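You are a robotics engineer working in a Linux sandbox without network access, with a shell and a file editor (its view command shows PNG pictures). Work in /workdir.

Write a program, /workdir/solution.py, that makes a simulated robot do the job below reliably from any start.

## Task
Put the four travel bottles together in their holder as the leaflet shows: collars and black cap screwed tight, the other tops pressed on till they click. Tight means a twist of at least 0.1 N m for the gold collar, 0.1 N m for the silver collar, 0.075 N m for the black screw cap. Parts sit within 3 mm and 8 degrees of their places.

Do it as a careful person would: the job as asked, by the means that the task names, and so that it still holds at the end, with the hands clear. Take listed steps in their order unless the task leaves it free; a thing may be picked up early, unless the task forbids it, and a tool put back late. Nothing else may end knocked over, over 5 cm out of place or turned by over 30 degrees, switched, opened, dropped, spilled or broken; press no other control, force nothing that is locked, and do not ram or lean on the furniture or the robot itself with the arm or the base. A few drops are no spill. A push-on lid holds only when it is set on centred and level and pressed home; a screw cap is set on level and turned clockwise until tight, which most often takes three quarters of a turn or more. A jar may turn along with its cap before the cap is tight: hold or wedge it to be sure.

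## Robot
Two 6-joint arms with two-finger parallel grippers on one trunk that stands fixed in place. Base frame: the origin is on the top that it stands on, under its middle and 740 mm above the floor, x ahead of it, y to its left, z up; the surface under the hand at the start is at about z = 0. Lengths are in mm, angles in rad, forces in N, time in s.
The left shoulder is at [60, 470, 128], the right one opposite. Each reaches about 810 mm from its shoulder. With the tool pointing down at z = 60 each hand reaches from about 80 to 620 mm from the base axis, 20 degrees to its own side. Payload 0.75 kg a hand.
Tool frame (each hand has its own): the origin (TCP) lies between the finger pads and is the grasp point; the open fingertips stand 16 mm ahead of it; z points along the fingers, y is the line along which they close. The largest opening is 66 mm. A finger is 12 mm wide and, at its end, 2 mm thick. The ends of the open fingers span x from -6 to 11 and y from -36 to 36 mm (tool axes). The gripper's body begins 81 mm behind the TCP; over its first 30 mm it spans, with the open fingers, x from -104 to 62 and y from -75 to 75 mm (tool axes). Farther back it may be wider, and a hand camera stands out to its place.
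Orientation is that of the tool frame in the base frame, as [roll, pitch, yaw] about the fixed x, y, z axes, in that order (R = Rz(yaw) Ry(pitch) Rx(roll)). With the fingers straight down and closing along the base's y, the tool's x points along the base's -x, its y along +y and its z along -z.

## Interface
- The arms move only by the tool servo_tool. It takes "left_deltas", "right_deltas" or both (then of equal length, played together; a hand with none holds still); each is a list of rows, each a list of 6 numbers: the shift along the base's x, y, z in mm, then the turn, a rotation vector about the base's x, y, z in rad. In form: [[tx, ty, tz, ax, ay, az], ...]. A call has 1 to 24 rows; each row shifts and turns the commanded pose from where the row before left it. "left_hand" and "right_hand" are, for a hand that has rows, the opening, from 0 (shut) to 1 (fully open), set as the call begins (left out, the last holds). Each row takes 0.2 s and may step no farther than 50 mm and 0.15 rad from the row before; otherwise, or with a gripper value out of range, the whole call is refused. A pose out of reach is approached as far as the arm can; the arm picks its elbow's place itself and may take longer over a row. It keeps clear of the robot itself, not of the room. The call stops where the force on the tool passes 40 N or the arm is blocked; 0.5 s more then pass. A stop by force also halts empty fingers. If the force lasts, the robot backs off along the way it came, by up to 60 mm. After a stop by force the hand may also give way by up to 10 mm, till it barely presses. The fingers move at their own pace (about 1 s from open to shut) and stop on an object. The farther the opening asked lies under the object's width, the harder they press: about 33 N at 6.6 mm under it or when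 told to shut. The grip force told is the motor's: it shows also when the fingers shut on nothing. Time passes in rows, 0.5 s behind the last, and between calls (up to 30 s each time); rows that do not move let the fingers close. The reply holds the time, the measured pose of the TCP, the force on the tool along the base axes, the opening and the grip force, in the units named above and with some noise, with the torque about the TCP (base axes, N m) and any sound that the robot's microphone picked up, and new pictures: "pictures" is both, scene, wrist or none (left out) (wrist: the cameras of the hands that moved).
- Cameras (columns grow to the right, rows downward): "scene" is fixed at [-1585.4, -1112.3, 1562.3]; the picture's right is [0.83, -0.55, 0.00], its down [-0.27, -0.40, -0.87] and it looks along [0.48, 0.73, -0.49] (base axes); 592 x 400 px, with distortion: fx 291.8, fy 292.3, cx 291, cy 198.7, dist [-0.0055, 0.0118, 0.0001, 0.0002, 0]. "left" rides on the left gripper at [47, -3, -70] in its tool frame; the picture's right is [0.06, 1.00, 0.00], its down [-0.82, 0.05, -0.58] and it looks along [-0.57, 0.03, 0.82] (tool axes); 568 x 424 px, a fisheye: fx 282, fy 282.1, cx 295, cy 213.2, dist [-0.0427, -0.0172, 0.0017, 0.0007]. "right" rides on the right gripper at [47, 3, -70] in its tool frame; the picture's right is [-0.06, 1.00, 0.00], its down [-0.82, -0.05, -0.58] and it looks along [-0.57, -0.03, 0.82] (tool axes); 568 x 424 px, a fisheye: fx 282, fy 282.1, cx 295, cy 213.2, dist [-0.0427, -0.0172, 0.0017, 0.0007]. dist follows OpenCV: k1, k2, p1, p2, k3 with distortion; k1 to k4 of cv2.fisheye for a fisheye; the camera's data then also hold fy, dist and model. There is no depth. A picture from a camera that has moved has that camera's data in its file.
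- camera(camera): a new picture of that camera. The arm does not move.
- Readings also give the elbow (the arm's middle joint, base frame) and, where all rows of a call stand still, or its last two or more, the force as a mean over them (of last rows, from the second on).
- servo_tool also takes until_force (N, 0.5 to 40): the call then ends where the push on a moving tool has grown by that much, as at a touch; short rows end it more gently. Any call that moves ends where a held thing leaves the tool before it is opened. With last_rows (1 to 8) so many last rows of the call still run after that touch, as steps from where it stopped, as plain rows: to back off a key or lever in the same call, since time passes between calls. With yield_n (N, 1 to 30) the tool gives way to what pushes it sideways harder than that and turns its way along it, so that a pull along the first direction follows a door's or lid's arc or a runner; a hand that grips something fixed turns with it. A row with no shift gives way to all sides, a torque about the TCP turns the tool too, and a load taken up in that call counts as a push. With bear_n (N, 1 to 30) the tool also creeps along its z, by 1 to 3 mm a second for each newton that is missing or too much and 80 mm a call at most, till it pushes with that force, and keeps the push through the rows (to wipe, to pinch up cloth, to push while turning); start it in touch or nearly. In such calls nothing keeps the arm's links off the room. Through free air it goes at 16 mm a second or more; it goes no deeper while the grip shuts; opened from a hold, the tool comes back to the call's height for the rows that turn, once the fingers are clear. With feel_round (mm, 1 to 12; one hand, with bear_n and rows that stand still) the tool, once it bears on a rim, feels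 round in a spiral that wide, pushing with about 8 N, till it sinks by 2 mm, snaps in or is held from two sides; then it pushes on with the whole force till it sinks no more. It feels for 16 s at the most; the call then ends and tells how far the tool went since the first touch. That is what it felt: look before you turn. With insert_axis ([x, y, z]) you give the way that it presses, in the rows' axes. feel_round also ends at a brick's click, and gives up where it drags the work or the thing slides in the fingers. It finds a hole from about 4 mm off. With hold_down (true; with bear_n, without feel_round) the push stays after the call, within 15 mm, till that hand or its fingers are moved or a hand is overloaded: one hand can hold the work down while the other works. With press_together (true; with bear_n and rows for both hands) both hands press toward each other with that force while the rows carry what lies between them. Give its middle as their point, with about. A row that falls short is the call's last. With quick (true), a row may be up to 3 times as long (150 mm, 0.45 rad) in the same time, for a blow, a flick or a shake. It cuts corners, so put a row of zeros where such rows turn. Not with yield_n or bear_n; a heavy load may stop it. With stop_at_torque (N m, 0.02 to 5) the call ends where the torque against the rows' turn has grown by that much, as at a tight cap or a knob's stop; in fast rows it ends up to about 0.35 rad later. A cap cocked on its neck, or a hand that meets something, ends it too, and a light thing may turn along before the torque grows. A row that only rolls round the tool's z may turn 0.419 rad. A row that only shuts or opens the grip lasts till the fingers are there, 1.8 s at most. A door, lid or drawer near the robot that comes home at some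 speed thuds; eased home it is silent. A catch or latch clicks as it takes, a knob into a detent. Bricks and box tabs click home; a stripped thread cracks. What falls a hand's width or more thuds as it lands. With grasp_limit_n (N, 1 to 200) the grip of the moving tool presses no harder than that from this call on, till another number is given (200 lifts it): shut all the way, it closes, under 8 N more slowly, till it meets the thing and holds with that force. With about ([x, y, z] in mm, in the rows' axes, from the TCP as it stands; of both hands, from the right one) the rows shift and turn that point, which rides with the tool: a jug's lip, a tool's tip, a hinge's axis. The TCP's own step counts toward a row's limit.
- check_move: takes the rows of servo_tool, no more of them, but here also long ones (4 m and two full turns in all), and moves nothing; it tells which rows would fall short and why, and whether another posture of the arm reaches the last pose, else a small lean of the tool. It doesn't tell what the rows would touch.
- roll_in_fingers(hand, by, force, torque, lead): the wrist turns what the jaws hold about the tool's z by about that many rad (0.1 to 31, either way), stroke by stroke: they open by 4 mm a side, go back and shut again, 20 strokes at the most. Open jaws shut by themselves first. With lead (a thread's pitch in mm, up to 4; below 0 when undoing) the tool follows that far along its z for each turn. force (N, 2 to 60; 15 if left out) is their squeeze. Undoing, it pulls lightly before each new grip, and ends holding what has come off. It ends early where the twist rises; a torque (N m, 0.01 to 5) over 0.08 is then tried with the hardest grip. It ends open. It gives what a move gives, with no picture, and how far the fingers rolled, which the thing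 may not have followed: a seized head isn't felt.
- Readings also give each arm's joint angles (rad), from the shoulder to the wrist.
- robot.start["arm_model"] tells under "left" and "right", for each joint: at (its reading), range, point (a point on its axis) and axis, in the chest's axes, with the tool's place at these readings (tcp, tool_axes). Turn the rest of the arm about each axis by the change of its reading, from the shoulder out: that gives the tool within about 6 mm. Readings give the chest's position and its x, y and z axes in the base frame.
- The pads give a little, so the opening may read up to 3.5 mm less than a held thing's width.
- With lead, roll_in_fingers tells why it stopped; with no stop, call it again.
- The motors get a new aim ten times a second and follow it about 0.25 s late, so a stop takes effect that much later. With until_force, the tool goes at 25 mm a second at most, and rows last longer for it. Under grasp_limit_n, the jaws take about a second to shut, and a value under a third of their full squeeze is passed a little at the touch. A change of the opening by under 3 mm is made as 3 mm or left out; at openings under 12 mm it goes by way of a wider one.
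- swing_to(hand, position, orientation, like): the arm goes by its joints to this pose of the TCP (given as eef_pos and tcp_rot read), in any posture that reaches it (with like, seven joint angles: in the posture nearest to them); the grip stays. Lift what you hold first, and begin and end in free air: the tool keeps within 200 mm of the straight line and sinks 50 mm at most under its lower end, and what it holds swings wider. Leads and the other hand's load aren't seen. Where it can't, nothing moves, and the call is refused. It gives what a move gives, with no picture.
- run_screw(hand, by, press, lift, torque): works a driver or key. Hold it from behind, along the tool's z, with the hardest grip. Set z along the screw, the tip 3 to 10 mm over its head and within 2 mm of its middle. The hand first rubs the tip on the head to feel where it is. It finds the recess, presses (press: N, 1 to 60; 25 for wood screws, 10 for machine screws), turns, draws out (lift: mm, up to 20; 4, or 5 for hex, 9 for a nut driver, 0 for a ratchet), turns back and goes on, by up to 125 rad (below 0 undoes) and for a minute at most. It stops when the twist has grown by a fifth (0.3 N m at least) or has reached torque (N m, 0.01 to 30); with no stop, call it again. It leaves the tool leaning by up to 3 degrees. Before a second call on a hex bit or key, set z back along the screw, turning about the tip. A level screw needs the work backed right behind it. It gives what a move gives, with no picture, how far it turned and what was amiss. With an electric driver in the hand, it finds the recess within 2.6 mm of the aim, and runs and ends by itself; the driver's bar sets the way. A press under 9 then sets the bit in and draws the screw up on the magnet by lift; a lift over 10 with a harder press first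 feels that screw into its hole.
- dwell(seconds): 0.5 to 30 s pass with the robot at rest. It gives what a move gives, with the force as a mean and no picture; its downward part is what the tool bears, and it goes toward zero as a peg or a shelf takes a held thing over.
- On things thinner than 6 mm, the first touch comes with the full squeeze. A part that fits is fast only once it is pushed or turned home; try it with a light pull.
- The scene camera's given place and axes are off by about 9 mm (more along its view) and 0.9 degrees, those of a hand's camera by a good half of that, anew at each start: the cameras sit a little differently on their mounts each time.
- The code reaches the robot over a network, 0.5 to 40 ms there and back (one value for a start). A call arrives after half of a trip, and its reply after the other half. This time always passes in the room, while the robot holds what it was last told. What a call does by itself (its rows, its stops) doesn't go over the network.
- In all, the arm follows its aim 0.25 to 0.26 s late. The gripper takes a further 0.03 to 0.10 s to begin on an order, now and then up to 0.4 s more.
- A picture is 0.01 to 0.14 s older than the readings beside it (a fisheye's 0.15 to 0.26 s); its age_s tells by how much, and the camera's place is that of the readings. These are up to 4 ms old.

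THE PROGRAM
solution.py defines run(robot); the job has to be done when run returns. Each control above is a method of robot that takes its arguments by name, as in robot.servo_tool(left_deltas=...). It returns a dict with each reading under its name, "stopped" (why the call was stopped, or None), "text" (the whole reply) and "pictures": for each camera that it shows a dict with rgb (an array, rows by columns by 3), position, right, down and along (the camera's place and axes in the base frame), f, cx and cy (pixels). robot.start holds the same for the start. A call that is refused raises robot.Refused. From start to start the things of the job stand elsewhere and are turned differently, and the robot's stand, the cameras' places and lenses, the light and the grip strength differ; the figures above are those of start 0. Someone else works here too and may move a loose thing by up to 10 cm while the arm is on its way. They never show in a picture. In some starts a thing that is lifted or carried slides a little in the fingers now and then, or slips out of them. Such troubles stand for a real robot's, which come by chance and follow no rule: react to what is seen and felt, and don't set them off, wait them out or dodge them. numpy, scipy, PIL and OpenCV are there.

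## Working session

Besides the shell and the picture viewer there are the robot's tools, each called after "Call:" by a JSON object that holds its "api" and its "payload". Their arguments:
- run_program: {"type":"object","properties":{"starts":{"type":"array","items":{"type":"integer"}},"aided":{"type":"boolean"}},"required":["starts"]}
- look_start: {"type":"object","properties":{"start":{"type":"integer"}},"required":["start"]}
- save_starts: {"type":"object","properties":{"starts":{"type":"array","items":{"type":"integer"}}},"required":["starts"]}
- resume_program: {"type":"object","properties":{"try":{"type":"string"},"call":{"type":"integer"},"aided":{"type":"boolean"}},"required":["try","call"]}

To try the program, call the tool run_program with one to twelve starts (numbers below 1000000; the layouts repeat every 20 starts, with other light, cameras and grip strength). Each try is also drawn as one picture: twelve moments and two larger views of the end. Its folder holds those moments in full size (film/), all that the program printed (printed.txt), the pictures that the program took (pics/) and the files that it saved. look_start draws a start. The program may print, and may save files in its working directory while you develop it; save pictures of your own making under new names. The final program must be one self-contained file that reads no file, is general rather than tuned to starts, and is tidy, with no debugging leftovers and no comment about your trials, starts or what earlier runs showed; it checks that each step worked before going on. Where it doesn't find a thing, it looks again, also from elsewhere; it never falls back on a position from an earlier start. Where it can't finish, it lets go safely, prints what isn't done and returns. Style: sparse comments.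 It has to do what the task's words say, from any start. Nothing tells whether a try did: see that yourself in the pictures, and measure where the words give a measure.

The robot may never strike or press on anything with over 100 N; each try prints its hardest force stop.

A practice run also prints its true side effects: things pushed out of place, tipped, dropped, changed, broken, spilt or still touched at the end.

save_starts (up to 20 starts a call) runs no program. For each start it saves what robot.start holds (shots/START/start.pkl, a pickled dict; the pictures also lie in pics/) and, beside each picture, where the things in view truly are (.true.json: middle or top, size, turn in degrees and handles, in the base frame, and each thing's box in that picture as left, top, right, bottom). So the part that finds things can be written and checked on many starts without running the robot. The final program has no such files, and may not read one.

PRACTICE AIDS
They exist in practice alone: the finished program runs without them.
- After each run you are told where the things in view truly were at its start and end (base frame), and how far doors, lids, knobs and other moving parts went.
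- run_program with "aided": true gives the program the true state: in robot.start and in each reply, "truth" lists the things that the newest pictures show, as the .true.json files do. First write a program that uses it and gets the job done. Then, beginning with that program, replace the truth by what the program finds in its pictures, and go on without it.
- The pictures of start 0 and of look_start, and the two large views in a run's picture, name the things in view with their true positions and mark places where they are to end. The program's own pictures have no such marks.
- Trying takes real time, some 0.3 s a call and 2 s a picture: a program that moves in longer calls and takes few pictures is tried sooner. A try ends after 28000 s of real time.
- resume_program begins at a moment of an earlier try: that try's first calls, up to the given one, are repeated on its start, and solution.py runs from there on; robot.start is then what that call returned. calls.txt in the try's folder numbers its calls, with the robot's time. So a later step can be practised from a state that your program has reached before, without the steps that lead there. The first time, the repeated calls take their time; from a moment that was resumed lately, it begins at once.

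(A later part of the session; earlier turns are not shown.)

```bash
cd /workdir && cat src/e_arm.py src/f_room.py src/g_hand.py src/h_desk.py
```

```text
# ---------------------------------------------------------------- driving soft joints with friction

STIFFNESS = np.array([43., 265., 227., 10.4, 37., 10.4])
JITTER = np.array([2, 3, 4, 2.5, 3.5, 3.5]) / 1000
TICK = .00153


class Trouble(Exception):
    pass


class Blocked(Trouble):
    pass


class Lost(Trouble):
    def __init__(self, part, why='not where it was'):
        super().__init__(why)
        self.part = part


class Link:
    """The robot and its latest readings."""

    def __init__(self, robot):
        self.robot, self.reply, self.heard = robot, robot.start, ''

    def call(self, control, **arguments):
        try:
            self.reply = getattr(self.robot, control)(**arguments)
        except self.robot.Refused as refusal:
            raise Blocked(str(refusal))
        self.heard += ' '.join(line for line in self.reply['text'].splitlines() if line.startswith('heard'))
        return self.reply

    def joints(self, h):
        return np.delete(np.array(self.reply[h + '_joint angles'], float), 2)

    def opening(self, h):
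        return self.reply[h + '_opening']


def paced(length, top):
    """Shares of the way after each row: a brisk start and a gentle arrival, so that no joint overshoots."""
    start, end = (.3, .6), (.04, .12, .25, .45, .7)
    for n in range(1, 999):
        steps = np.full(n, top)
        steps[:2] = np.minimum(steps[:2], start[:n])
        steps[::-1][:5] = np.minimum(steps[::-1][:5], end[:n])
        if steps.sum() >= length:
            break
    return np.cumsum(steps) / steps.sum()


def in_rows(twist):
    return np.maximum(norm(twist[..., :3]) / 48, norm(twist[..., 3:]) / .145)


class Arm:
    """Joint-space control. The aim leads each joint by its sag and by its frictional play, both learnt on the way."""
    COMMAND, PLAY, SAG, REST = slice(0, 6), slice(6, 12), slice(12, 18), slice(18, 24)

    def __init__(self, link, h):
        self.link, self.h = link, h
        self.x = np.r_[np.zeros(6), 4.5, 11, 8.5, 2.5, 2.5, 4.5, 0, 3, 2.2, 20, 15, 0, np.zeros(6)] / 1000
        self.P = np.diag(np.r_[np.zeros(6), 1.5, 3, 3, 1.5, 1.5, 1.5, 0, .7, 1, 10, 12, 0, np.full(6, 2)] ** 2) / 1e6
        self.forget_aim()

    @property
    def q(self):
        return self.link.joints(self.h)

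    @property
    def play(self):
        return np.maximum(self.x[self.PLAY], .001)

    @property
    def bearing(self):
        return self.link.reply[self.h + '_ft_force'][2] > 11.5

    def sag(self, q):
        return self.x[self.SAG] * gravity_load(self.h, q) + self.x[self.REST]

    @property
    def lead(self):
        return self.aim - self.q + self.sag(self.q)

    def forget_aim(self):
        self.aim = self.q - self.sag(self.q)
        self.P[:6], self.P[:, :6] = 0, 0
        self.P[:6, :6] = spread(5, 1)

    def send(self, aims, still=1, opening=None, pictures='none', **options):
        """Plays the aims as rows; false if the robot broke off."""
        rows, last = [], fk(self.h, self.aim)
        for aim in aims:
            T = fk(self.h, aim)
            step = twist_to(last, T)
            n = int(in_rows(step) / 1.02) + 1
            rows += [(step / n).tolist()] * n
            last, self.aim = T, aim
        rows += [[0.] * 6] * still
        if opening is not None:
            options[self.h + '_hand'] = min(1., opening / STROKE)
        for k in range(0, len(rows), 24):
            reply = self.link.call('servo_tool', **{self.h + '_deltas': rows[k:k + 24]}, **options,
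                                   pictures=pictures if k + 24 >= len(rows) else 'none')
            if reply['stopped'] or 'as far as the arm can' in reply['text']:
                self.forget_aim()
                return False
        return True

    def follow(self, path, free=True, **options):
        """Takes the joints through `path`; `free` tells that nothing is touched on the way."""
        start, play = self.q, self.play
        lead, turned, aims = np.zeros(6), start, []
        for q in path:
            going = abs(q - turned) > .6 * TICK
            lead = np.where(going, np.sign(q - turned) * play, lead)
            turned = np.where(going, q, turned)
            aims.append(q - self.sag(q) + lead)
        if not self.send(aims, **options):
            return False
        if free and not self.bearing:
            self.learn(self.q - start, lead)
        return True

    def learn(self, moved, lead):
        kept = math.exp(-norm(moved) / .5 - .03)
        self.x[self.REST] *= kept
        self.P[self.REST] *= kept
        self.P[:, self.REST] *= kept
        self.P[self.REST, self.REST] += np.eye(6) * (1 - kept ** 2) * .002 ** 2
        slid = (abs(moved) > 1.5 * TICK) & (moved * lead > 0)
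        side = np.sign(np.where(slid, lead, self.lead))
        mixed = np.eye(6)
        mixed[3:, 3:] = fk(self.h, self.aim)[:3, :3]
        rates = np.linalg.solve(jacobian(self.h, self.aim), mixed)
        H = np.c_[rates, -np.diag(side), np.diag(gravity_load(self.h, self.q)), np.eye(6)]
        sigma = np.hypot(JITTER, .3 * self.play * ramp(norm(moved), .03, .3))
        sigma[~slid & (abs(self.lead) < self.play + JITTER)] = 1
        gain = self.P @ H.T @ np.linalg.inv(H @ self.P @ H.T + np.diag(sigma ** 2))
        step = gain @ (side * self.play - self.lead)
        self.P -= gain @ H @ self.P
        self.x[6:] += step[6:]
        self.aim = self.aim + rates @ step[:6]

    def paced_along(self, postures, speed):
        """The posture after each row on the line through the postures, at `speed` times the longest row."""
        postures = np.array([self.q, *postures])
        poses = [fk(self.h, q) for q in postures]
        way = np.cumsum([0] + [in_rows(twist_to(a, b)) + 1e-6 for a, b in zip(poses, poses[1:])])
        at = paced(way[-1], speed) * way[-1]
        return np.array([np.interp(at, way, column) for column in postures.T]).T

    def run(self, postures, speed, **options):
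        return self.follow(self.paced_along(postures, speed), **options)
# ---------------------------------------------------------------- keeping clear

def finger_points():
    depth, points = (-16, 36, 52, 80), []
    for z in (16, 12, 8, 3, -3, -10, -18, -27, -36, -46, -56, -68):
        x0, x1, y0, y1 = (np.interp(-z, depth, v) for v in
                          ((-6, -22, -26, -24), (10, 21, 26, 24), (0, 5, 7, 7), (2.5, 24, 27, 27)))
        points += [(x, y, z) for x in np.linspace(x0, x1, 3 if z > -15 else 4) for y in (y0, y1)]
    return np.array(points)


def skin(shape, spacing):
    points = []
    for solid in shape.solids:
        low, high = solid.corners.min(0), solid.corners.max(0)
        grid = np.stack(np.meshgrid(*[np.linspace(a, b, int((b - a) / spacing) + 2) for a, b in zip(low, high)]), -1)
        points.append(grid[((grid == low) | (grid == high)).any(-1)])
    return np.vstack(points)


FINGER_POINTS, WRIST_POINTS = finger_points(), skin(WRIST_PARTS, 24)


def distance_to(points, shapes, limit):
    """Each point's distance to the nearest of the placed shapes, where that is under `limit`."""
    nearest, low, high = np.full(len(points), float(limit)), points.min(0) - limit, points.max(0) + limit
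    for shape, T in shapes:
        centre, half = apply(T, shape.centre), abs(T[:3, :3]) @ (shape.high - shape.centre)
        if (centre + half > low).all() and (centre - half < high).all():
            near = np.nonzero((abs(points - centre) < half + limit).all(1))[0]
            if len(near):
                nearest[near] = np.minimum(nearest[near], shape.distance((points[near] - T[:3, 3]) @ T[:3, :3]))
    return nearest


def base_gap(q):
    """How far the hand keeps from the zone round the arm's own base that the robot won't enter."""
    points = apply(fk('left', q), [(2, 35, -18), (2, -35, -18), (-5.5, 24, -98), (-5.5, -24, -98)])
    return (norm(points - [*shoulder('left')[:2], 19]) - [143, 143, 178, 178]).min()


class Room:
    """How far a hand keeps from everything else."""

    def __init__(self, scene):
        self.scene, self.background = scene, []

    def shapes(self, skip=()):
        things = [(b.shape, b.T) for b in self.scene.bodies if b.T is not None and not b.hand and b not in skip]
        return STANDING + self.background + things + [(LEAFLET_BERTH, T) for shape, T in things if shape is LEAFLET]

    def gap(self, tool, opening, skip=(), load=None, floor=0., limit=20.):
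        """The least clearance of the hand, and of its load (a shape and its pose in the tool), in mm."""
        fingers = FINGER_POINTS + [0, opening / 2, 0]
        near = np.vstack([fingers, fingers * [1, -1, 1]] + ([apply(load[1], load[0].corners[::2])] if load else []))
        near, far = apply(tool, near), apply(tool, WRIST_POINTS)
        points, room = np.vstack([near, far]), np.r_[np.zeros(len(near)), np.full(len(far), 6.)]
        return min((distance_to(points, self.shapes(skip), limit + 6) - room).min(), limit,
                   near[:, 2].min() + floor, far[:, 2].min() - 6)

    def arm_gap(self, h, q):
        _, joints, _ = chain(h, q)
        points = joints[2] + np.linspace(0, 1, 9)[:, None] * (joints[3] - joints[2])
        forearm = min(distance_to(points, self.shapes()[len(STANDING):], 70).min(), points[:, 2].min()) - 45
        return min(forearm, base_gap(q) + 18)
# ---------------------------------------------------------------- one hand

PAD = np.array([0, 0, 10.])


def through(postures, step=.04):
    """Closely spaced postures on the line through the given ones."""
    return [q for a, b in zip(postures, postures[1:]) for q in np.linspace(a, b, int(abs(b - a).max() / step) + 2)[1:]]


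class Hand:
    """Moves in the scene's true coordinates."""

    def __init__(self, link, h, sight, room):
        self.link, self.h, self.sight, self.scene, self.room = link, h, sight, sight.scene, room
        self.arm = Arm(link, h)
        self.bound_for, self.mishaps = self.arm.q, []

    @property
    def tool(self):
        return self.scene.tool(self.h)[0]

    @property
    def opening(self):
        return self.link.opening(self.h)

    @property
    def held(self):
        return next((b for b in self.scene.bodies if b.hand == self.h and b.T is not None), None)

    def gap_at(self, q, opening):
        load = self.held and (self.held.shape, self.held.T)
        return min(self.room.gap(self.scene.tool(self.h, q)[0], opening, load=load), self.room.arm_gap(self.h, q))

    def qualms(self, q):
        """The cost of going back to a posture in which something went wrong."""
        return sum(3 * math.exp(-(norm(q - mishap) / .35) ** 2) for mishap in self.mishaps)

    def raised(self, q, by):
        """The posture that much higher, drawn in toward the shoulder as far as need be."""
        T = fk(self.h, q)
        inward = unit((shoulder(self.h) - T[:3, 3]) * [1, 1, 0])
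        for back in (0, 25, 50, 80, -40, 120) if by else ():
            higher = ik(self.h, shifted(T, by * UP + back * inward))
            if slack(higher) > 0:
                return higher
        return q

    def route(self, goal, opening):
        """The posture after each row on the lowest way that keeps clear, even with its corners cut."""
        start, best = self.arm.q, (-np.inf, None)
        ends = [(fk(self.h, q)[:3, 3], .6 * self.gap_at(q, opening)) for q in (start, goal)]
        for detour, z in itertools.product(range(3), (0, 110, 160, 210, 270, 330)):
            a, b = (self.raised(q, max(0, z - p[2])) for q, (p, _) in zip((start, goal), ends))
            middle = (a + b) / 2
            if detour:
                middle[:5] = (middle[0], min(a[0], b[0]) - .3)[detour - 1], -.3, 1.7, 0, 1.5
            path = self.arm.paced_along(through([start, a, middle, b, goal]), .75 if self.held else .95)
            spare = 1.
            for q in through([start, *(path[1:] + path[:-1]) / 2, goal]):
                here = fk(self.h, q)[:3, 3]
                wanted = min([16] + [gap + .15 * norm(here - p) for p, gap in ends])
                spare = min(spare, self.gap_at(q, opening) - wanted)
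                if spare < min(best[0], 0):
                    break
            if spare > best[0]:
                best = spare, path
            if spare >= 0:
                break
        if best[0] < -10:
            raise Trouble('no clear way')
        return best[1]

    def travel(self, goal, opening=None, look=False):
        """Takes the joints to `goal` through free air."""
        self.bound_for = goal
        path = self.route(goal, max(self.opening, opening or 0))
        if not self.arm.follow(path, opening=opening, pictures='wrist' if look else 'none'):
            raise Blocked('stopped on the way')

    def line_to(self, goal):
        start = self.tool
        twist = twist_to(start, goal)
        n = int(max(norm(twist[:3]) / 8, norm(twist[3:]) / .05)) + 1
        path = [self.scene.joints_for(self.h, nudged(start, twist * k / n)) for k in range(1, n + 1)]
        if any(q is None for q in path):
            raise Trouble('out of reach')
        return path

    def move(self, goal, speed=.35, look=False, **options):
        return self.arm.run(self.line_to(goal), speed, pictures='wrist' if look else 'none', **options)

    def rise(self, by, **options):
        while by > 10 and self.scene.joints_for(self.h, shifted(self.tool, by * UP)) is None:
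            by -= 5
        return self.move(shifted(self.tool, by * UP), **options)

    def miss(self, goal, point):
        """The twist from the tool's pose to `goal`, about a point that rides with the tool."""
        return twist_to(self.tool @ pose(p=point), goal @ pose(p=point))

    def ease(self, goal, point=PAD, speed=.15, look=False, **options):
        """A short move. The waist follows small steps poorly, so it keeps still where the wrist can stand in."""
        path = self.line_to(goal)
        J = carry_over(goal[:3, :3] @ point) @ jacobian(self.h, path[-1])
        weights = np.array([1, 1, 1, 20, 20, 20])
        step = np.r_[1, np.linalg.lstsq(J[:, 1:] * weights[:, None], -J[:, 0] * weights, rcond=None)[0]]
        if norm((J @ step)[3:]) * abs(path[-1][0] - self.arm.q[0]) < DEG:
            path = [q + step * (self.arm.q[0] - q[0]) for q in path]
        return self.arm.run(path, speed, pictures='wrist' if look else 'none', **options)

    def settle(self, goal, point=PAD, within=1., height=1.2, tries=6):
        for _ in range(tries):
            if self.arm.bearing:
                goal = shifted(goal, max(0, 1.5 - self.miss(goal, point)[2]) * UP)
            miss = self.miss(goal, point)
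            there = norm(miss[:2]) < within and abs(miss[2]) < height and norm(miss[3:]) < 1.6 * DEG
            if there or self.link.reply['stopped'] or not self.ease(goal, point):
                break

    def push(self, force, rows=4, roll=0., line=None, **options):
        """Leads the joints by as much as it takes to bear down with that force, rolling the tool meanwhile.

        With `line`, a posture, the tool keeps to the upright line and the lean that it has there.
        """
        arm = self.arm
        q = arm.q + [0, 0, 0, 0, 0, SIDE[self.h] * roll]
        if line is not None:
            T, kept = fk(self.h, q), fk(self.h, line)
            q = ik(self.h, pose(turn_onto(T[:3, 2], kept[:3, 2]) @ T[:3, :3], [*kept[:2, 3], T[2, 3]]))
        lead = jacobian(self.h, q)[2] * -force / 1000 / STIFFNESS
        aim = q - arm.sag(q) + lead + np.clip(2 * lead, -arm.play, arm.play)
        return arm.send([arm.aim + (aim - arm.aim) * k / rows for k in range(1, rows + 1)], **options)

    def view(self):
        """The picture that came with the last move, or a new one."""
        pictures = self.link.reply.get('pictures', {})
        picture = pictures.pop(self.h, None) or self.link.robot.camera(camera=self.h)['pictures'][self.h]
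        return self.scene.view(self.h, picture)

    def grip(self, opening, rows=3):
        self.arm.send([], rows, opening)
# ---------------------------------------------------------------- looking round with both hands

# Tool stations for the right hand (mirrored for the left): x, y, z, heading, tilt.
NEAR = [(250, -110, 230, 25, 0), (300, -20, 210, 55, 15), (170, -60, 200, 0, 20), (140, -240, 220, 20, -12),
        (260, -380, 220, 0, -5)]
OUTER = [(400, -430, 220, -15, 0), (470, -300, 220, 0, 10), (400, -130, 220, 10, 0), (270, -350, 220, 60, -15),
         (110, -290, 240, -10, -15), (50, -230, 220, -50, -15)]
CHANGES = (0, 0, 0, 0, 0), (25, -30, 30, 25, 0), (-15, -20, -25, -20, 5), (0, 0, 50, 0, 0)
PARKED = (250, -480, 260, 0, 0)


def station(h, x, y, z, heading, tilt):
    return ik(h, pose(tool_axes(SIDE[h] * heading * DEG, tilt * DEG), [x, SIDE[h] * y, z]))


def strain(q):
    """How awkward a posture is."""
    wrist = .25 * q[3] ** 2 + ramp(q[4], .7, .15) + .04 * q[5] ** 2
    return wrist + 3 * ramp(slack(q), .25, 0) ** 2 + 10 * ramp(base_gap(q), 30, -10)


class Desk:
    """Both hands. Only one works at a time, while the other is parked."""

    def __init__(self, robot):
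        self.link = Link(robot)
        self.sight = Sight(self.link)
        self.scene, self.parts = self.sight.scene, self.sight.parts
        self.room = Room(self.scene)
        self.hands = {h: Hand(self.link, h, self.sight, self.room) for h in HANDS}
        self.active = 'left'

    def use(self, h):
        if h != self.active:
            self.hands[self.active].travel(station(self.active, *PARKED), STROKE)
            self.active = h
        return self.hands[h]

    def survey(self, stations, change=0):
        """A picture from each station with each hand, drawn back where the station has no room."""
        views = []
        for h in (OTHER[self.active], self.active):
            hand = self.use(h)
            for x, *rest in np.add(stations, CHANGES[change % len(CHANGES)]):
                postures = [station(h, x - back, *rest) for back in (0, 40, 80, 120)]
                q = next((q for q in postures if slack(q) > 0 and hand.gap_at(q, STROKE) > 5), None)
                if q is not None:
                    hand.travel(q, STROKE, look=True)
                    views.append(hand.view())
        return views

    def look_at(self, point, headings, distance=130., slopes=(35, 50, 20)):
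        """Takes a camera that far from the point, looking along one of the headings; None if neither can get there."""
        best = 9., None, None
        for h in HANDS:
            for heading in headings:
                for k, slope in enumerate(slopes):
                    for aside in (0, -20, 20):
                        sightline = tool_axes(heading, slope * DEG)[:, 2]
                        R = tool_axes(heading + aside * DEG, (slope - 25) * DEG)
                        tool = pose(R, point - distance * sightline - R @ self.scene.mount(h)[:3, 3])
                        q = ik(h, tool)
                        if slack(q) > .05 and base_gap(q) > 20:
                            cost = strain(q) + self.hands[h].qualms(q) + .4 * k + .015 * abs(aside) + .7 * (h != self.active)
                            q = self.scene.joints_for(h, tool) if cost < best[0] else None
                            if q is not None and self.hands[h].gap_at(q, STROKE) > 12:
                                best = cost, h, q
        if best[1]:
            hand = self.use(best[1])
            hand.travel(best[2], STROKE, look=True)
            return hand.view()
```

```bash
cd /workdir && cat src/i_plan.py src/j_handle.py
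```

```text
# ---------------------------------------------------------------- choosing grasps

SPINS = np.arange(0, 360, 15) * DEG
LEANS = sorted({sign * lean for lean in (0, 15, 30, 45, 52, 60, 75, 90, 110, 125, 140) for sign in (1, -1)})
SKEW = np.where(np.arange(len(SPINS)) % 6, np.inf, 0)
STAGING_AREAS = (180, 0), (380, 0), (260, -270), (260, 270)


class Grip:
    """T is the part's pose in the tool; the fingers meet it that far up its axis, where it is that wide."""

    def __init__(self, R, at, depth, width, cost=0., aside=0., give=4.):
        self.T = pose(R, [aside, 0, depth] - at * R[:, 2])
        self.at, self.width, self.cost, self.give = at, width, cost, give

    def holds(self, opening, margin=0.):
        return -self.give - margin < opening - self.width < 2 + margin

    def clears(self, shape):
        """Whether the fingers keep off the wider pieces of the part."""
        wider = [solid for solid in shape.solids if solid.corners[:, 0].max() > self.width / 2 + .5]
        points = apply(inv(self.T), FINGER_POINTS + [0, self.width / 2, 0])
        return not wider or Shape(*wider).distance(points).min() > 2.5


class Step:
    """Where a part goes and how it is handled.

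    seat: height of its lower end over the bottle's foot (a bottle's: over the table); rest: how far above that it
    comes to rest before it is fixed; gates: the heights above the seat at which it has to pass a rim;
    at, width, depth: where on the part, and how far along the tool's z, it is gripped;
    onto: the part that it is centred on.
    """

    def __init__(self, name, bottle, seat, rest, gates, at, width, depth, onto=None, screwed=False):
        self.name, self.bottle, self.seat, self.rest, self.gates = name, bottle, seat, rest, gates
        self.onto, self.screwed = onto or bottle, screwed
        shape, self.grips = SHAPES[name], {}
        length = shape.high[2]
        for lean in LEANS:
            R = tool_axes(0, lean * DEG).T
            grips = [grip for grip in (Grip(R, at + up, depth, width, give=GIVE.get(name, 4)) for up in range(4)) if grip.clears(shape)]
            if grips:
                self.grips[lean] = grips[0]
            if name in POCKETS and abs(lean) > 40:
                across_corners = math.sqrt(2) * shape.corners[:, :2].sum(1).max()
                self.grips['faces', lean] = Grip(R, .55 * length - 4, 8, 2 * shape.high[0], 1 + SKEW)
                self.grips['corners', lean] = Grip(R, .55 * length - 4, 8, across_corners, 3 + np.roll(SKEW, 3))
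            if name in HANGS and abs(lean) > 40:
                self.grips['tube', lean] = Grip(R, HANGS[name] / 2, 11.5, 2 * shape.solids[0].corners[:, 0].max(), 3.)
        for side in (1, -1) if name in ROLLING else ():
            self.grips['ends', side] = Grip(rot([side * math.pi / 2, 0, 0]), length / 2, depth, length, 2., give=8.)
        self.pushes = [Grip(tool_axes(0, lean * DEG).T, length, 16, 6, aside=2.5) for lean in (0, 10, -10)]
        self.from_above = [self.grips[lean] for lean in (0, 15, -15) if lean in self.grips]
        self.pointed, self.shallow = name in HANGS, gates[-1] - rest < 3


STEPS = [
    Step('spray bottle', None, 8, 0, [18], 69.5, 19.2, 11.5),
    Step('dropper bottle', None, 8, 0, [18], 63.5, 16.2, 11.5),
    Step('roller bottle', None, 8, 0, [18], 69.5, 14.2, 11.5),
    Step('dabber bottle', None, 8, 0, [18], 49.5, 16.2, 11.5),
    Step('spray pump', 'spray bottle', 12.5, 0, [61.5, 7.5], 71, 12.1, 10),
    Step('pipette', 'dropper bottle', 10.5, 0, [57.5], 67, 8.2, 10),
    Step('roller ball', 'roller bottle', 66, 2.5, [8], 14, 14, 12.5),
    Step('glass stopper', 'dabber bottle', 12, 1, [42, 8], 54, 17.3, 9),
    Step('gold collar', 'spray bottle', 65, 5, [33, 11], 10, 27.2, 11.5, screwed=True),
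    Step('silver collar', 'dropper bottle', 59, 4.5, [25, 12], 8.5, 24, 10.5, screwed=True),
    Step('black screw cap', 'roller bottle', 64, 4.5, [25, 10], 18, 22, 10, screwed=True),
    Step('spray head', 'spray bottle', 91, 6, [7], 8.5, 14, 10.5, 'spray pump'),
    Step('red bulb', 'dropper bottle', 73, 2, [11], 17, 17.8, 11.5, 'pipette'),
    Step('blue cap', 'spray bottle', 67, 2, [38, 12], 30, 33.7, 7)]
STEP_OF = {step.name: step for step in STEPS}


class Place:
    """A pose to put a part in, the cost of each grasp there, and the cost of the rest of the way.

    squared: the part fits there only in quarter turns about its axis.
    """

    def __init__(self, T, lift, costs, onward, squared=False):
        self.T, self.lift, self.costs, self.onward = T, lift, costs, onward
        self.turns = SKEW if squared else np.zeros(len(SPINS))


class Planner(Desk):
    due = None

    def base(self, step):
        return self.parts[step.bottle] if step.bottle else self.sight.holder

    def target(self, step):
        if step.bottle:
            bottle, mate = self.base(step).T, self.parts[step.onto]
            aside = apply(inv(bottle) @ mate.T, [0, 0, mate.height])[:2] if mate.on else (0, 0)
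            return bottle @ pose(p=(*aside, step.seat))
        return self.base(step).T @ pose(p=(0, POCKETS[step.name][0], step.seat))

    def lift(self, part):
        """How far the part has to rise to come free."""
        return max(30, part.on.T[2, 3] + part.on.shape.high[2] - part.T[2, 3] + 10 if part.on else 0)

    def rating(self, h, part, tool, width, lift):
        """The cost of working at this tool pose; infinite where it is out of reach or too tight."""
        if tool[2, 2] > -.4 or abs(tool[2, 1]) > .45 or slack(ik(h, tool)) < -.03:
            return np.inf
        gap = self.room.gap(tool, width + 8, [part], floor=6, limit=10)
        postures = [self.scene.joints_for(h, shifted(tool, z * UP)) for z in (0, lift)] if gap > -1 else [None]
        if min(map(slack, postures)) < .04 or self.room.arm_gap(h, postures[0]) < 10:
            return np.inf
        tilt = math.acos(min(1, -tool[2, 2]))
        tightness = 4 * ramp(gap, 7, 0) ** 2 + 8 * ramp(gap, 1, -1)
        posture = max(map(strain, postures)) + self.hands[h].qualms(postures[1])
        return posture + tightness + 6 * tool[2, 1] ** 2 + .5 * tilt + .6 * tilt ** 2

    def ratings(self, h, part, T, hold, width, lift):
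        tools = T @ np.array([pose(rz(spin)) for spin in SPINS]) @ inv(hold)
        return np.array([self.rating(h, part, tool, width, lift) for tool in tools])

    def costs(self, step, T, lift):
        """For each hand, grip and spin: the cost of gripping the part where it has the pose T."""
        return np.array([[self.ratings(h, self.parts[step.name], T, grip.T, grip.width, lift) + grip.cost / 2
                          for grip in step.grips.values()] for h in HANDS])

    def free_spots(self, part):
        grid = np.stack(np.meshgrid(np.arange(120, 480, 15), np.arange(-400, 401, 15), 15), -1).reshape(-1, 3)
        room = distance_to(grid, self.room.shapes([part]), 80)
        return [grid[np.argmin(norm(grid[:, :2] - area) + 12 * (80 - room)), :2] for area in STAGING_AREAS]

    def places(self, step):
        """The part's own place, if its step is due; then poses on the table from which it could be taken afresh."""
        part, own = self.parts[step.name], None
        if step is self.due:
            target, lift = self.target(step), step.gates[0] + 20
            own = Place(target, lift, self.costs(step, target, lift), 0., part.square)
            yield own
        stances = [(UPRIGHT, 0, 0)] if part.height < 3.45 * part.foot else []
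        if part.height > .55 * part.width:
            stances += itertools.product([LYING], range(0, 360, 45), (0, 45)[:1 + part.square])
        spots = self.free_spots(part)
        for spot, (stance, yaw, roll) in itertools.product(spots, stances):
            T = part.resting(stance, spot, yaw * DEG, roll * DEG)
            costs = self.costs(step, T, 30)
            onward = min((costs.min(2) + own.costs.min(2)).min(), 30) if own else 0
            toppled = stance == LYING and part.usual == UPRIGHT
            yield Place(T, 30, costs, 2.5 + onward + 4 * toppled + 2 * (roll > 0), part.square and toppled)
        for spot in spots if part.hand else ():
            yield Place(part.grounded(self.scene.placed(part)[0][:3, :3], spot), 30, None, 60.)

    def plan(self, step):
        """The hand, grip and spin to take the part with; None if there is no way."""
        part, best = self.parts[step.name], (np.inf,)
        start = self.costs(step, part.T, self.lift(part) + 3)
        start[HANDS.index(OTHER[self.active])] += .3
        for place in self.places(step):
            turns = [np.roll(place.turns, k) for k in range(len(SPINS))]
            total = start[..., None] + place.costs[..., None, :] + turns + place.onward
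            best = min(best, (total.min(), *np.unravel_index(total.argmin(), total.shape)))
            if best[0] < 5.5 or np.isinf(start.min()):
                break
        if np.isfinite(best[0]):
            return HANDS[best[1]], list(step.grips.values())[best[2]], SPINS[best[3]]

    def destination(self, step, width, reluctance):
        """Where to put the held part, given how it lies in the fingers: the place and the spin about its axis."""
        part, best = self.parts[step.name], (np.inf, None, None)
        for place in self.places(step):
            total = self.ratings(part.hand, part, place.T, part.T, width, place.lift) + place.turns
            total += place.onward or reluctance
            if total.min() < best[0]:
                best = total.min(), place, SPINS[total.argmin()]
            if best[0] < 5.5:
                break
        if np.isinf(best[0]):
            raise Trouble('nowhere to put it')
        return best[1:]

    def approach(self, step, grips, wound=False):
        """The hand, grip and spin for a part on its place, by the first grip that will do; if asked, wound back."""
        part = self.parts[step.name]
        for grip in grips:
            costs = np.array([self.ratings(h, part, part.T, grip.T, grip.width, 22) + .3 * (h != self.active)
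                              for h in HANDS])
            if np.isfinite(costs.min()):
                i, k = np.unravel_index(costs.argmin(), costs.shape)
                h = HANDS[i]
                if wound:
                    k = min(np.nonzero(np.isfinite(costs[i]))[0], key=lambda n: SIDE[h] * self.scene.joints_for(
                        h, part.T @ pose(rz(SPINS[n])) @ inv(grip.T))[5])
                return h, grip, SPINS[k]
        raise Trouble('no way to grip it')
# ---------------------------------------------------------------- handling one part

PECKS = (0, 0), (0, 0), (1, 0), (-1, 0), (0, 1), (0, -1), (2, 0), (-2, 0), (0, 2), (0, -2), (3, 0), (-3, 0)
FULL_TURN, TIGHT = 10., .1


class Handler(Planner):
    grip, bumped = None, False

    def leeways(self, part):
        """How far the part may have moved unnoticed: likely, and at most."""
        if part.hand:
            doubt = part.doubt(part.T, (2, .3, 2), (.7, 6 if self.bumped else 1.2, 3 * part.square), PAD)
        elif part.on is self.sight.holder:
            doubt = spread((.7, .7, .3), (1.2, 1.2, 2))
        elif part.on is self.sight.rack:
            doubt = part.doubt(part.T, (1, 1, 2), (1, 1, 0))
        elif part.on:
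            return [spread((.2, .2, 1.5), 0)]
        else:
            doubt = part.doubt(part.T, (2, 2, .2), (0, 0, 5 * (part.square or part.stance == LYING)))
        return doubt, 9 * doubt

    def observe(self, view, *focus):
        """Updates the scene from the view; tells which of the parts in focus were seen."""
        sight, image, eye = self.sight, view.image(), self.scene.camera(view)[0][:3, 3]
        if view.openings[view.h] > STROKE - .5:
            sight.track(view, self.scene.jaws[view.h], image)
        for body in (sight.holder, sight.rack):
            if body.T is not None and norm(body.T[:3, 3] - eye) < 330:
                sight.track(view, body, image)
        return [any(sight.track(view, part, image, leeway, least).taken
                    for leeway, least in zip(self.leeways(part), (.5, .6))) for part in focus]

    def stack(self, step):
        """The step's bottle and what is on it."""
        return [p for p in self.parts.values() if p.on and (step.bottle or step.name) in (p.name, p.on.name)]

    def watch(self, step, view):
        """Observes the step's part along with what it goes onto; true if the part was seen."""
        part = self.parts[step.name]
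        near = [p for p in self.stack(step) if p is not part and norm(p.middle - self.scene.camera(view)[0][:3, 3]) < 220]
        return self.observe(view, *near, part)[-1]

    def jostled(self, step):
        """A touched bottle may have shifted in its pocket."""
        bottle = self.parts[step.bottle or step.name]
        if bottle.on:
            self.sight.loosen(bottle, spread((.6, .6, 0), (0, 0, 1)))

    def hover(self, hand, tool, least, opening):
        """The lowest posture above the tool pose that has room all round."""
        found = None
        for z in range(int(least), int(least) + 100, 12):
            q = self.scene.joints_for(hand.h, shifted(tool, z * UP))
            found = found if q is None else q
            if q is None or hand.gap_at(q, opening) > 11:
                break
        if found is None:
            raise Trouble('out of reach')
        return found

    def roomy(self, part, tool, most=18):
        """The widest opening, up to that much over the part's width, that leaves the fingers room."""
        widths = np.minimum(STROKE, self.grip.width + np.arange(most, 7, -10 / 3))
        return next((w for w in widths if self.room.gap(tool, w, [part], floor=6) > 3), widths[-1])

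    def check_hold(self, hand):
        if not self.grip.holds(hand.opening, 1):
            raise Trouble('not in the fingers')

    def come_to(self, step, h, grip, spin, opening=None):
        """Brings the hand over the part, looking as it goes. Gives the hand, its goal, and whether the part showed."""
        part, hand, self.grip = self.parts[step.name], self.use(h), grip

        def goal(z=0.):
            tool = part.T @ pose(rz(spin)) @ inv(grip.T)
            lowest = min(apply(tool, FINGER_POINTS * [1, side, 1] + [0, side * grip.width, 0])[:, 2].min() for side in (1, -1))
            return shifted(tool, (z + max(0, .5 - lowest)) * UP)

        planned, opening = goal(), opening or self.roomy(part, goal())
        hand.travel(self.hover(hand, planned, 30, opening), opening, look=True)
        for height in (part.height - grip.at + 9 if part.stance == UPRIGHT else part.width / 2 + 10, None):
            seen = self.watch(step, hand.view())
            if not seen and not height and part.on is not self.base(step):
                raise Lost(part)
            if norm(twist_to(planned, goal()) / [9, 9, 9, .25, .25, .25]) > 1:
                raise Trouble('not as it was')
            if height:
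                hand.move(goal(height), look=True)
        return hand, goal, seen

    def take(self, step, h, grip, spin):
        part, (hand, goal, _) = self.parts[step.name], self.come_to(step, h, grip, spin)
        opening = hand.opening
        hand.ease(goal(), speed=.2)
        hand.settle(goal())
        if hand.miss(goal(), PAD)[2] > -4.5:
            hand.grip(0, 6)
        if not grip.holds(hand.opening):
            hand.grip(opening)
            hand.rise(40)
            raise Lost(part) if part.on is self.base(step) and not self.in_place(step) else Trouble('missed')
        self.scene.put_in_hand(part, h, 0.)
        self.sight.loosen(part, part.doubt(part.T, (.3, 1.5, .3), (2, 1, 1), PAD))
        heights = (grip.at,) if abs(grip.T[1, 2]) > .5 else (grip.at - 10, grip.at + 10)
        self.scene.know(part, np.array([carry_over(z * part.T[:3, 2])[1] for z in heights]),
                        -np.array([apply(part.T, [0, 0, z])[1] for z in heights]), [.3] * len(heights))
        part.on, self.bumped = None, False
        return hand

    def release(self, part, hand):
        """Opens wide, since a thin wall can cling to a finger."""
        hand.push(0, 1)
        hand.grip(self.roomy(part, hand.tool, 48), 2)
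        self.scene.let_go(part, 0.)

    def set_down(self, part, hand, T):
        def goal(z):
            return shifted(T @ inv(part.T), z * UP)

        hand.travel(self.hover(hand, goal(0), 20, hand.opening), look=True)
        self.check_hold(hand)
        self.observe(hand.view(), part)
        hand.move(goal(4))
        hand.ease(goal(0), free=False)
        hand.push(4, 2)
        self.check_hold(hand)
        self.release(part, hand)
        self.scene.put(part, T, part.doubt(T, (3, 3, .2), (.2, .2, 4)))
        hand.rise(40, look=True)
        if not self.observe(hand.view(), part)[0]:
            raise Lost(part)

    def sunk(self, hand, goal, point=PAD):
        """Whether the held part gets below the goal, if need be with a light push."""
        if hand.miss(goal, point)[2] < 0:
            hand.push(5, 3)
        return hand.miss(goal, point)[2] >= 0

    def peck(self, step, hand, goal, gate, ahead, across):
        """Aims the held part a little aside and lowers it; false where it lands on the rim."""
        part, left = self.parts[step.name], unit(hand.tool[:3, 1] * [1, 1, 0])
        point, aside = apply(part.T, [0, 0, min(step.gates[0] - gate, self.grip.at)]), across * left + ahead * cross(left, UP)
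        hand.ease(shifted(goal(gate + 4), aside), point, .2, look=True, free=False)
        self.check_hold(hand)
        self.watch(step, hand.view())
        hand.settle(shifted(goal(gate + 4), aside), point, .9, 2)
        hand.ease(shifted(goal(max(gate - 7, step.rest - 2 * (not step.shallow))), aside), point, .1, free=False)
        self.jostled(step)
        self.bumped = not self.sunk(hand, goal(max(gate - 4, step.rest + 3)), point)
        return not self.bumped

    def insert(self, step, hand, spin):
        """Takes the held part down past each rim, to where it rests."""
        part = self.parts[step.name]

        def goal(z):
            return shifted(self.target(step) @ pose(rz(spin)) @ inv(part.T), z * UP)

        hand.travel(self.hover(hand, goal(0), step.gates[0] + 18, hand.opening), look=True)
        self.check_hold(hand)
        self.watch(step, hand.view())
        self.link.heard = ''
        if all(any(self.peck(step, hand, goal, gate, *aside) for aside in PECKS) for gate in step.gates):
            if step.shallow:
                hand.push(6, 3)
            else:
                hand.rise(hand.miss(goal(step.rest - 2), PAD)[2], speed=.12, free=False)
            if self.sunk(hand, goal(step.rest + 2)) or self.sunk(hand, goal(step.rest + 5)):
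                return
        hand.rise(hand.miss(goal(step.gates[0] + 15), PAD)[2], speed=.2, free=False)
        raise Trouble('will not go in')

    def press(self, hand, forces, travel):
        """Bears down harder and harder till the part clicks, or the hand has sunk that far."""
        lowest = hand.tool[2, 3] - travel
        for force in forces:
            if 'snap' in self.link.heard or hand.tool[2, 3] < lowest or not hand.push(force, 3):
                break
        return 'snap' in self.link.heard

    def stroke(self, step, hand):
        """Turns the gripped part by small steps as far as the wrist goes; true once the twist shows that it is tight."""
        part, side, gripped = self.parts[step.name], SIDE[hand.h], hand.opening
        twists, over, line = part.twists, 0, hand.arm.q
        while side * hand.arm.q[5] < 2.7 and hand.opening > gripped - 1.5:
            running = np.median(twists) if len(twists) > 3 else .15
            roll = .06 if twists and twists[-1] > running + .06 else .2
            if not hand.push(4, 2, roll, line, still=0):
                break
            part.turned += roll
            twists.append(self.link.reply[hand.h + '_moment'][2])
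            excess = twists[-1] - running - TIGHT
            over = over + 1 + (excess > .06) if excess > .01 else 0
            if over >= 4:
                hand.push(0, 1, -.05)
                part.stalls += 1
                return part.turned > .7 * FULL_TURN or part.stalls > 2
        return False

    def seat(self, step):
        """Notes the part as sitting on its place."""
        part, base = self.parts[step.name], self.base(step)
        turn = round(math.atan2(*(inv(base.T) @ part.T)[1::-1, 0]) / (math.pi / 2)) * math.pi / 2
        above = 0 if part.fast else step.rest * max(0, 1 - part.turned / FULL_TURN)
        noise = spread((.6, .6, .1), (.2, .2, 2)) if part.square else spread((.3, .3, 1), (.5, .5, 0))
        self.scene.put_on(part, base, inv(base.T) @ self.target(step) @ pose(rz(turn), above * UP), noise)
        part.on = base

    def in_place(self, step):
        """Looks for the part on its place from the side."""
        view = self.look_at(self.parts[step.name].middle, np.arange(-90, 91, 30) * DEG)
        return bool(view) and self.watch(step, view)

    def leave(self, step, hand):
        """Lets go of the part on its place, and looks how it sits."""
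        part = self.parts[step.name]
        if part.hand:
            self.release(part, hand)
        self.seat(step)
        self.jostled(step)
        hand.rise(35, look=True)
        if not (self.watch(step, hand.view()) or step.screwed or part.fast or self.in_place(step)):
            raise Lost(part)
```

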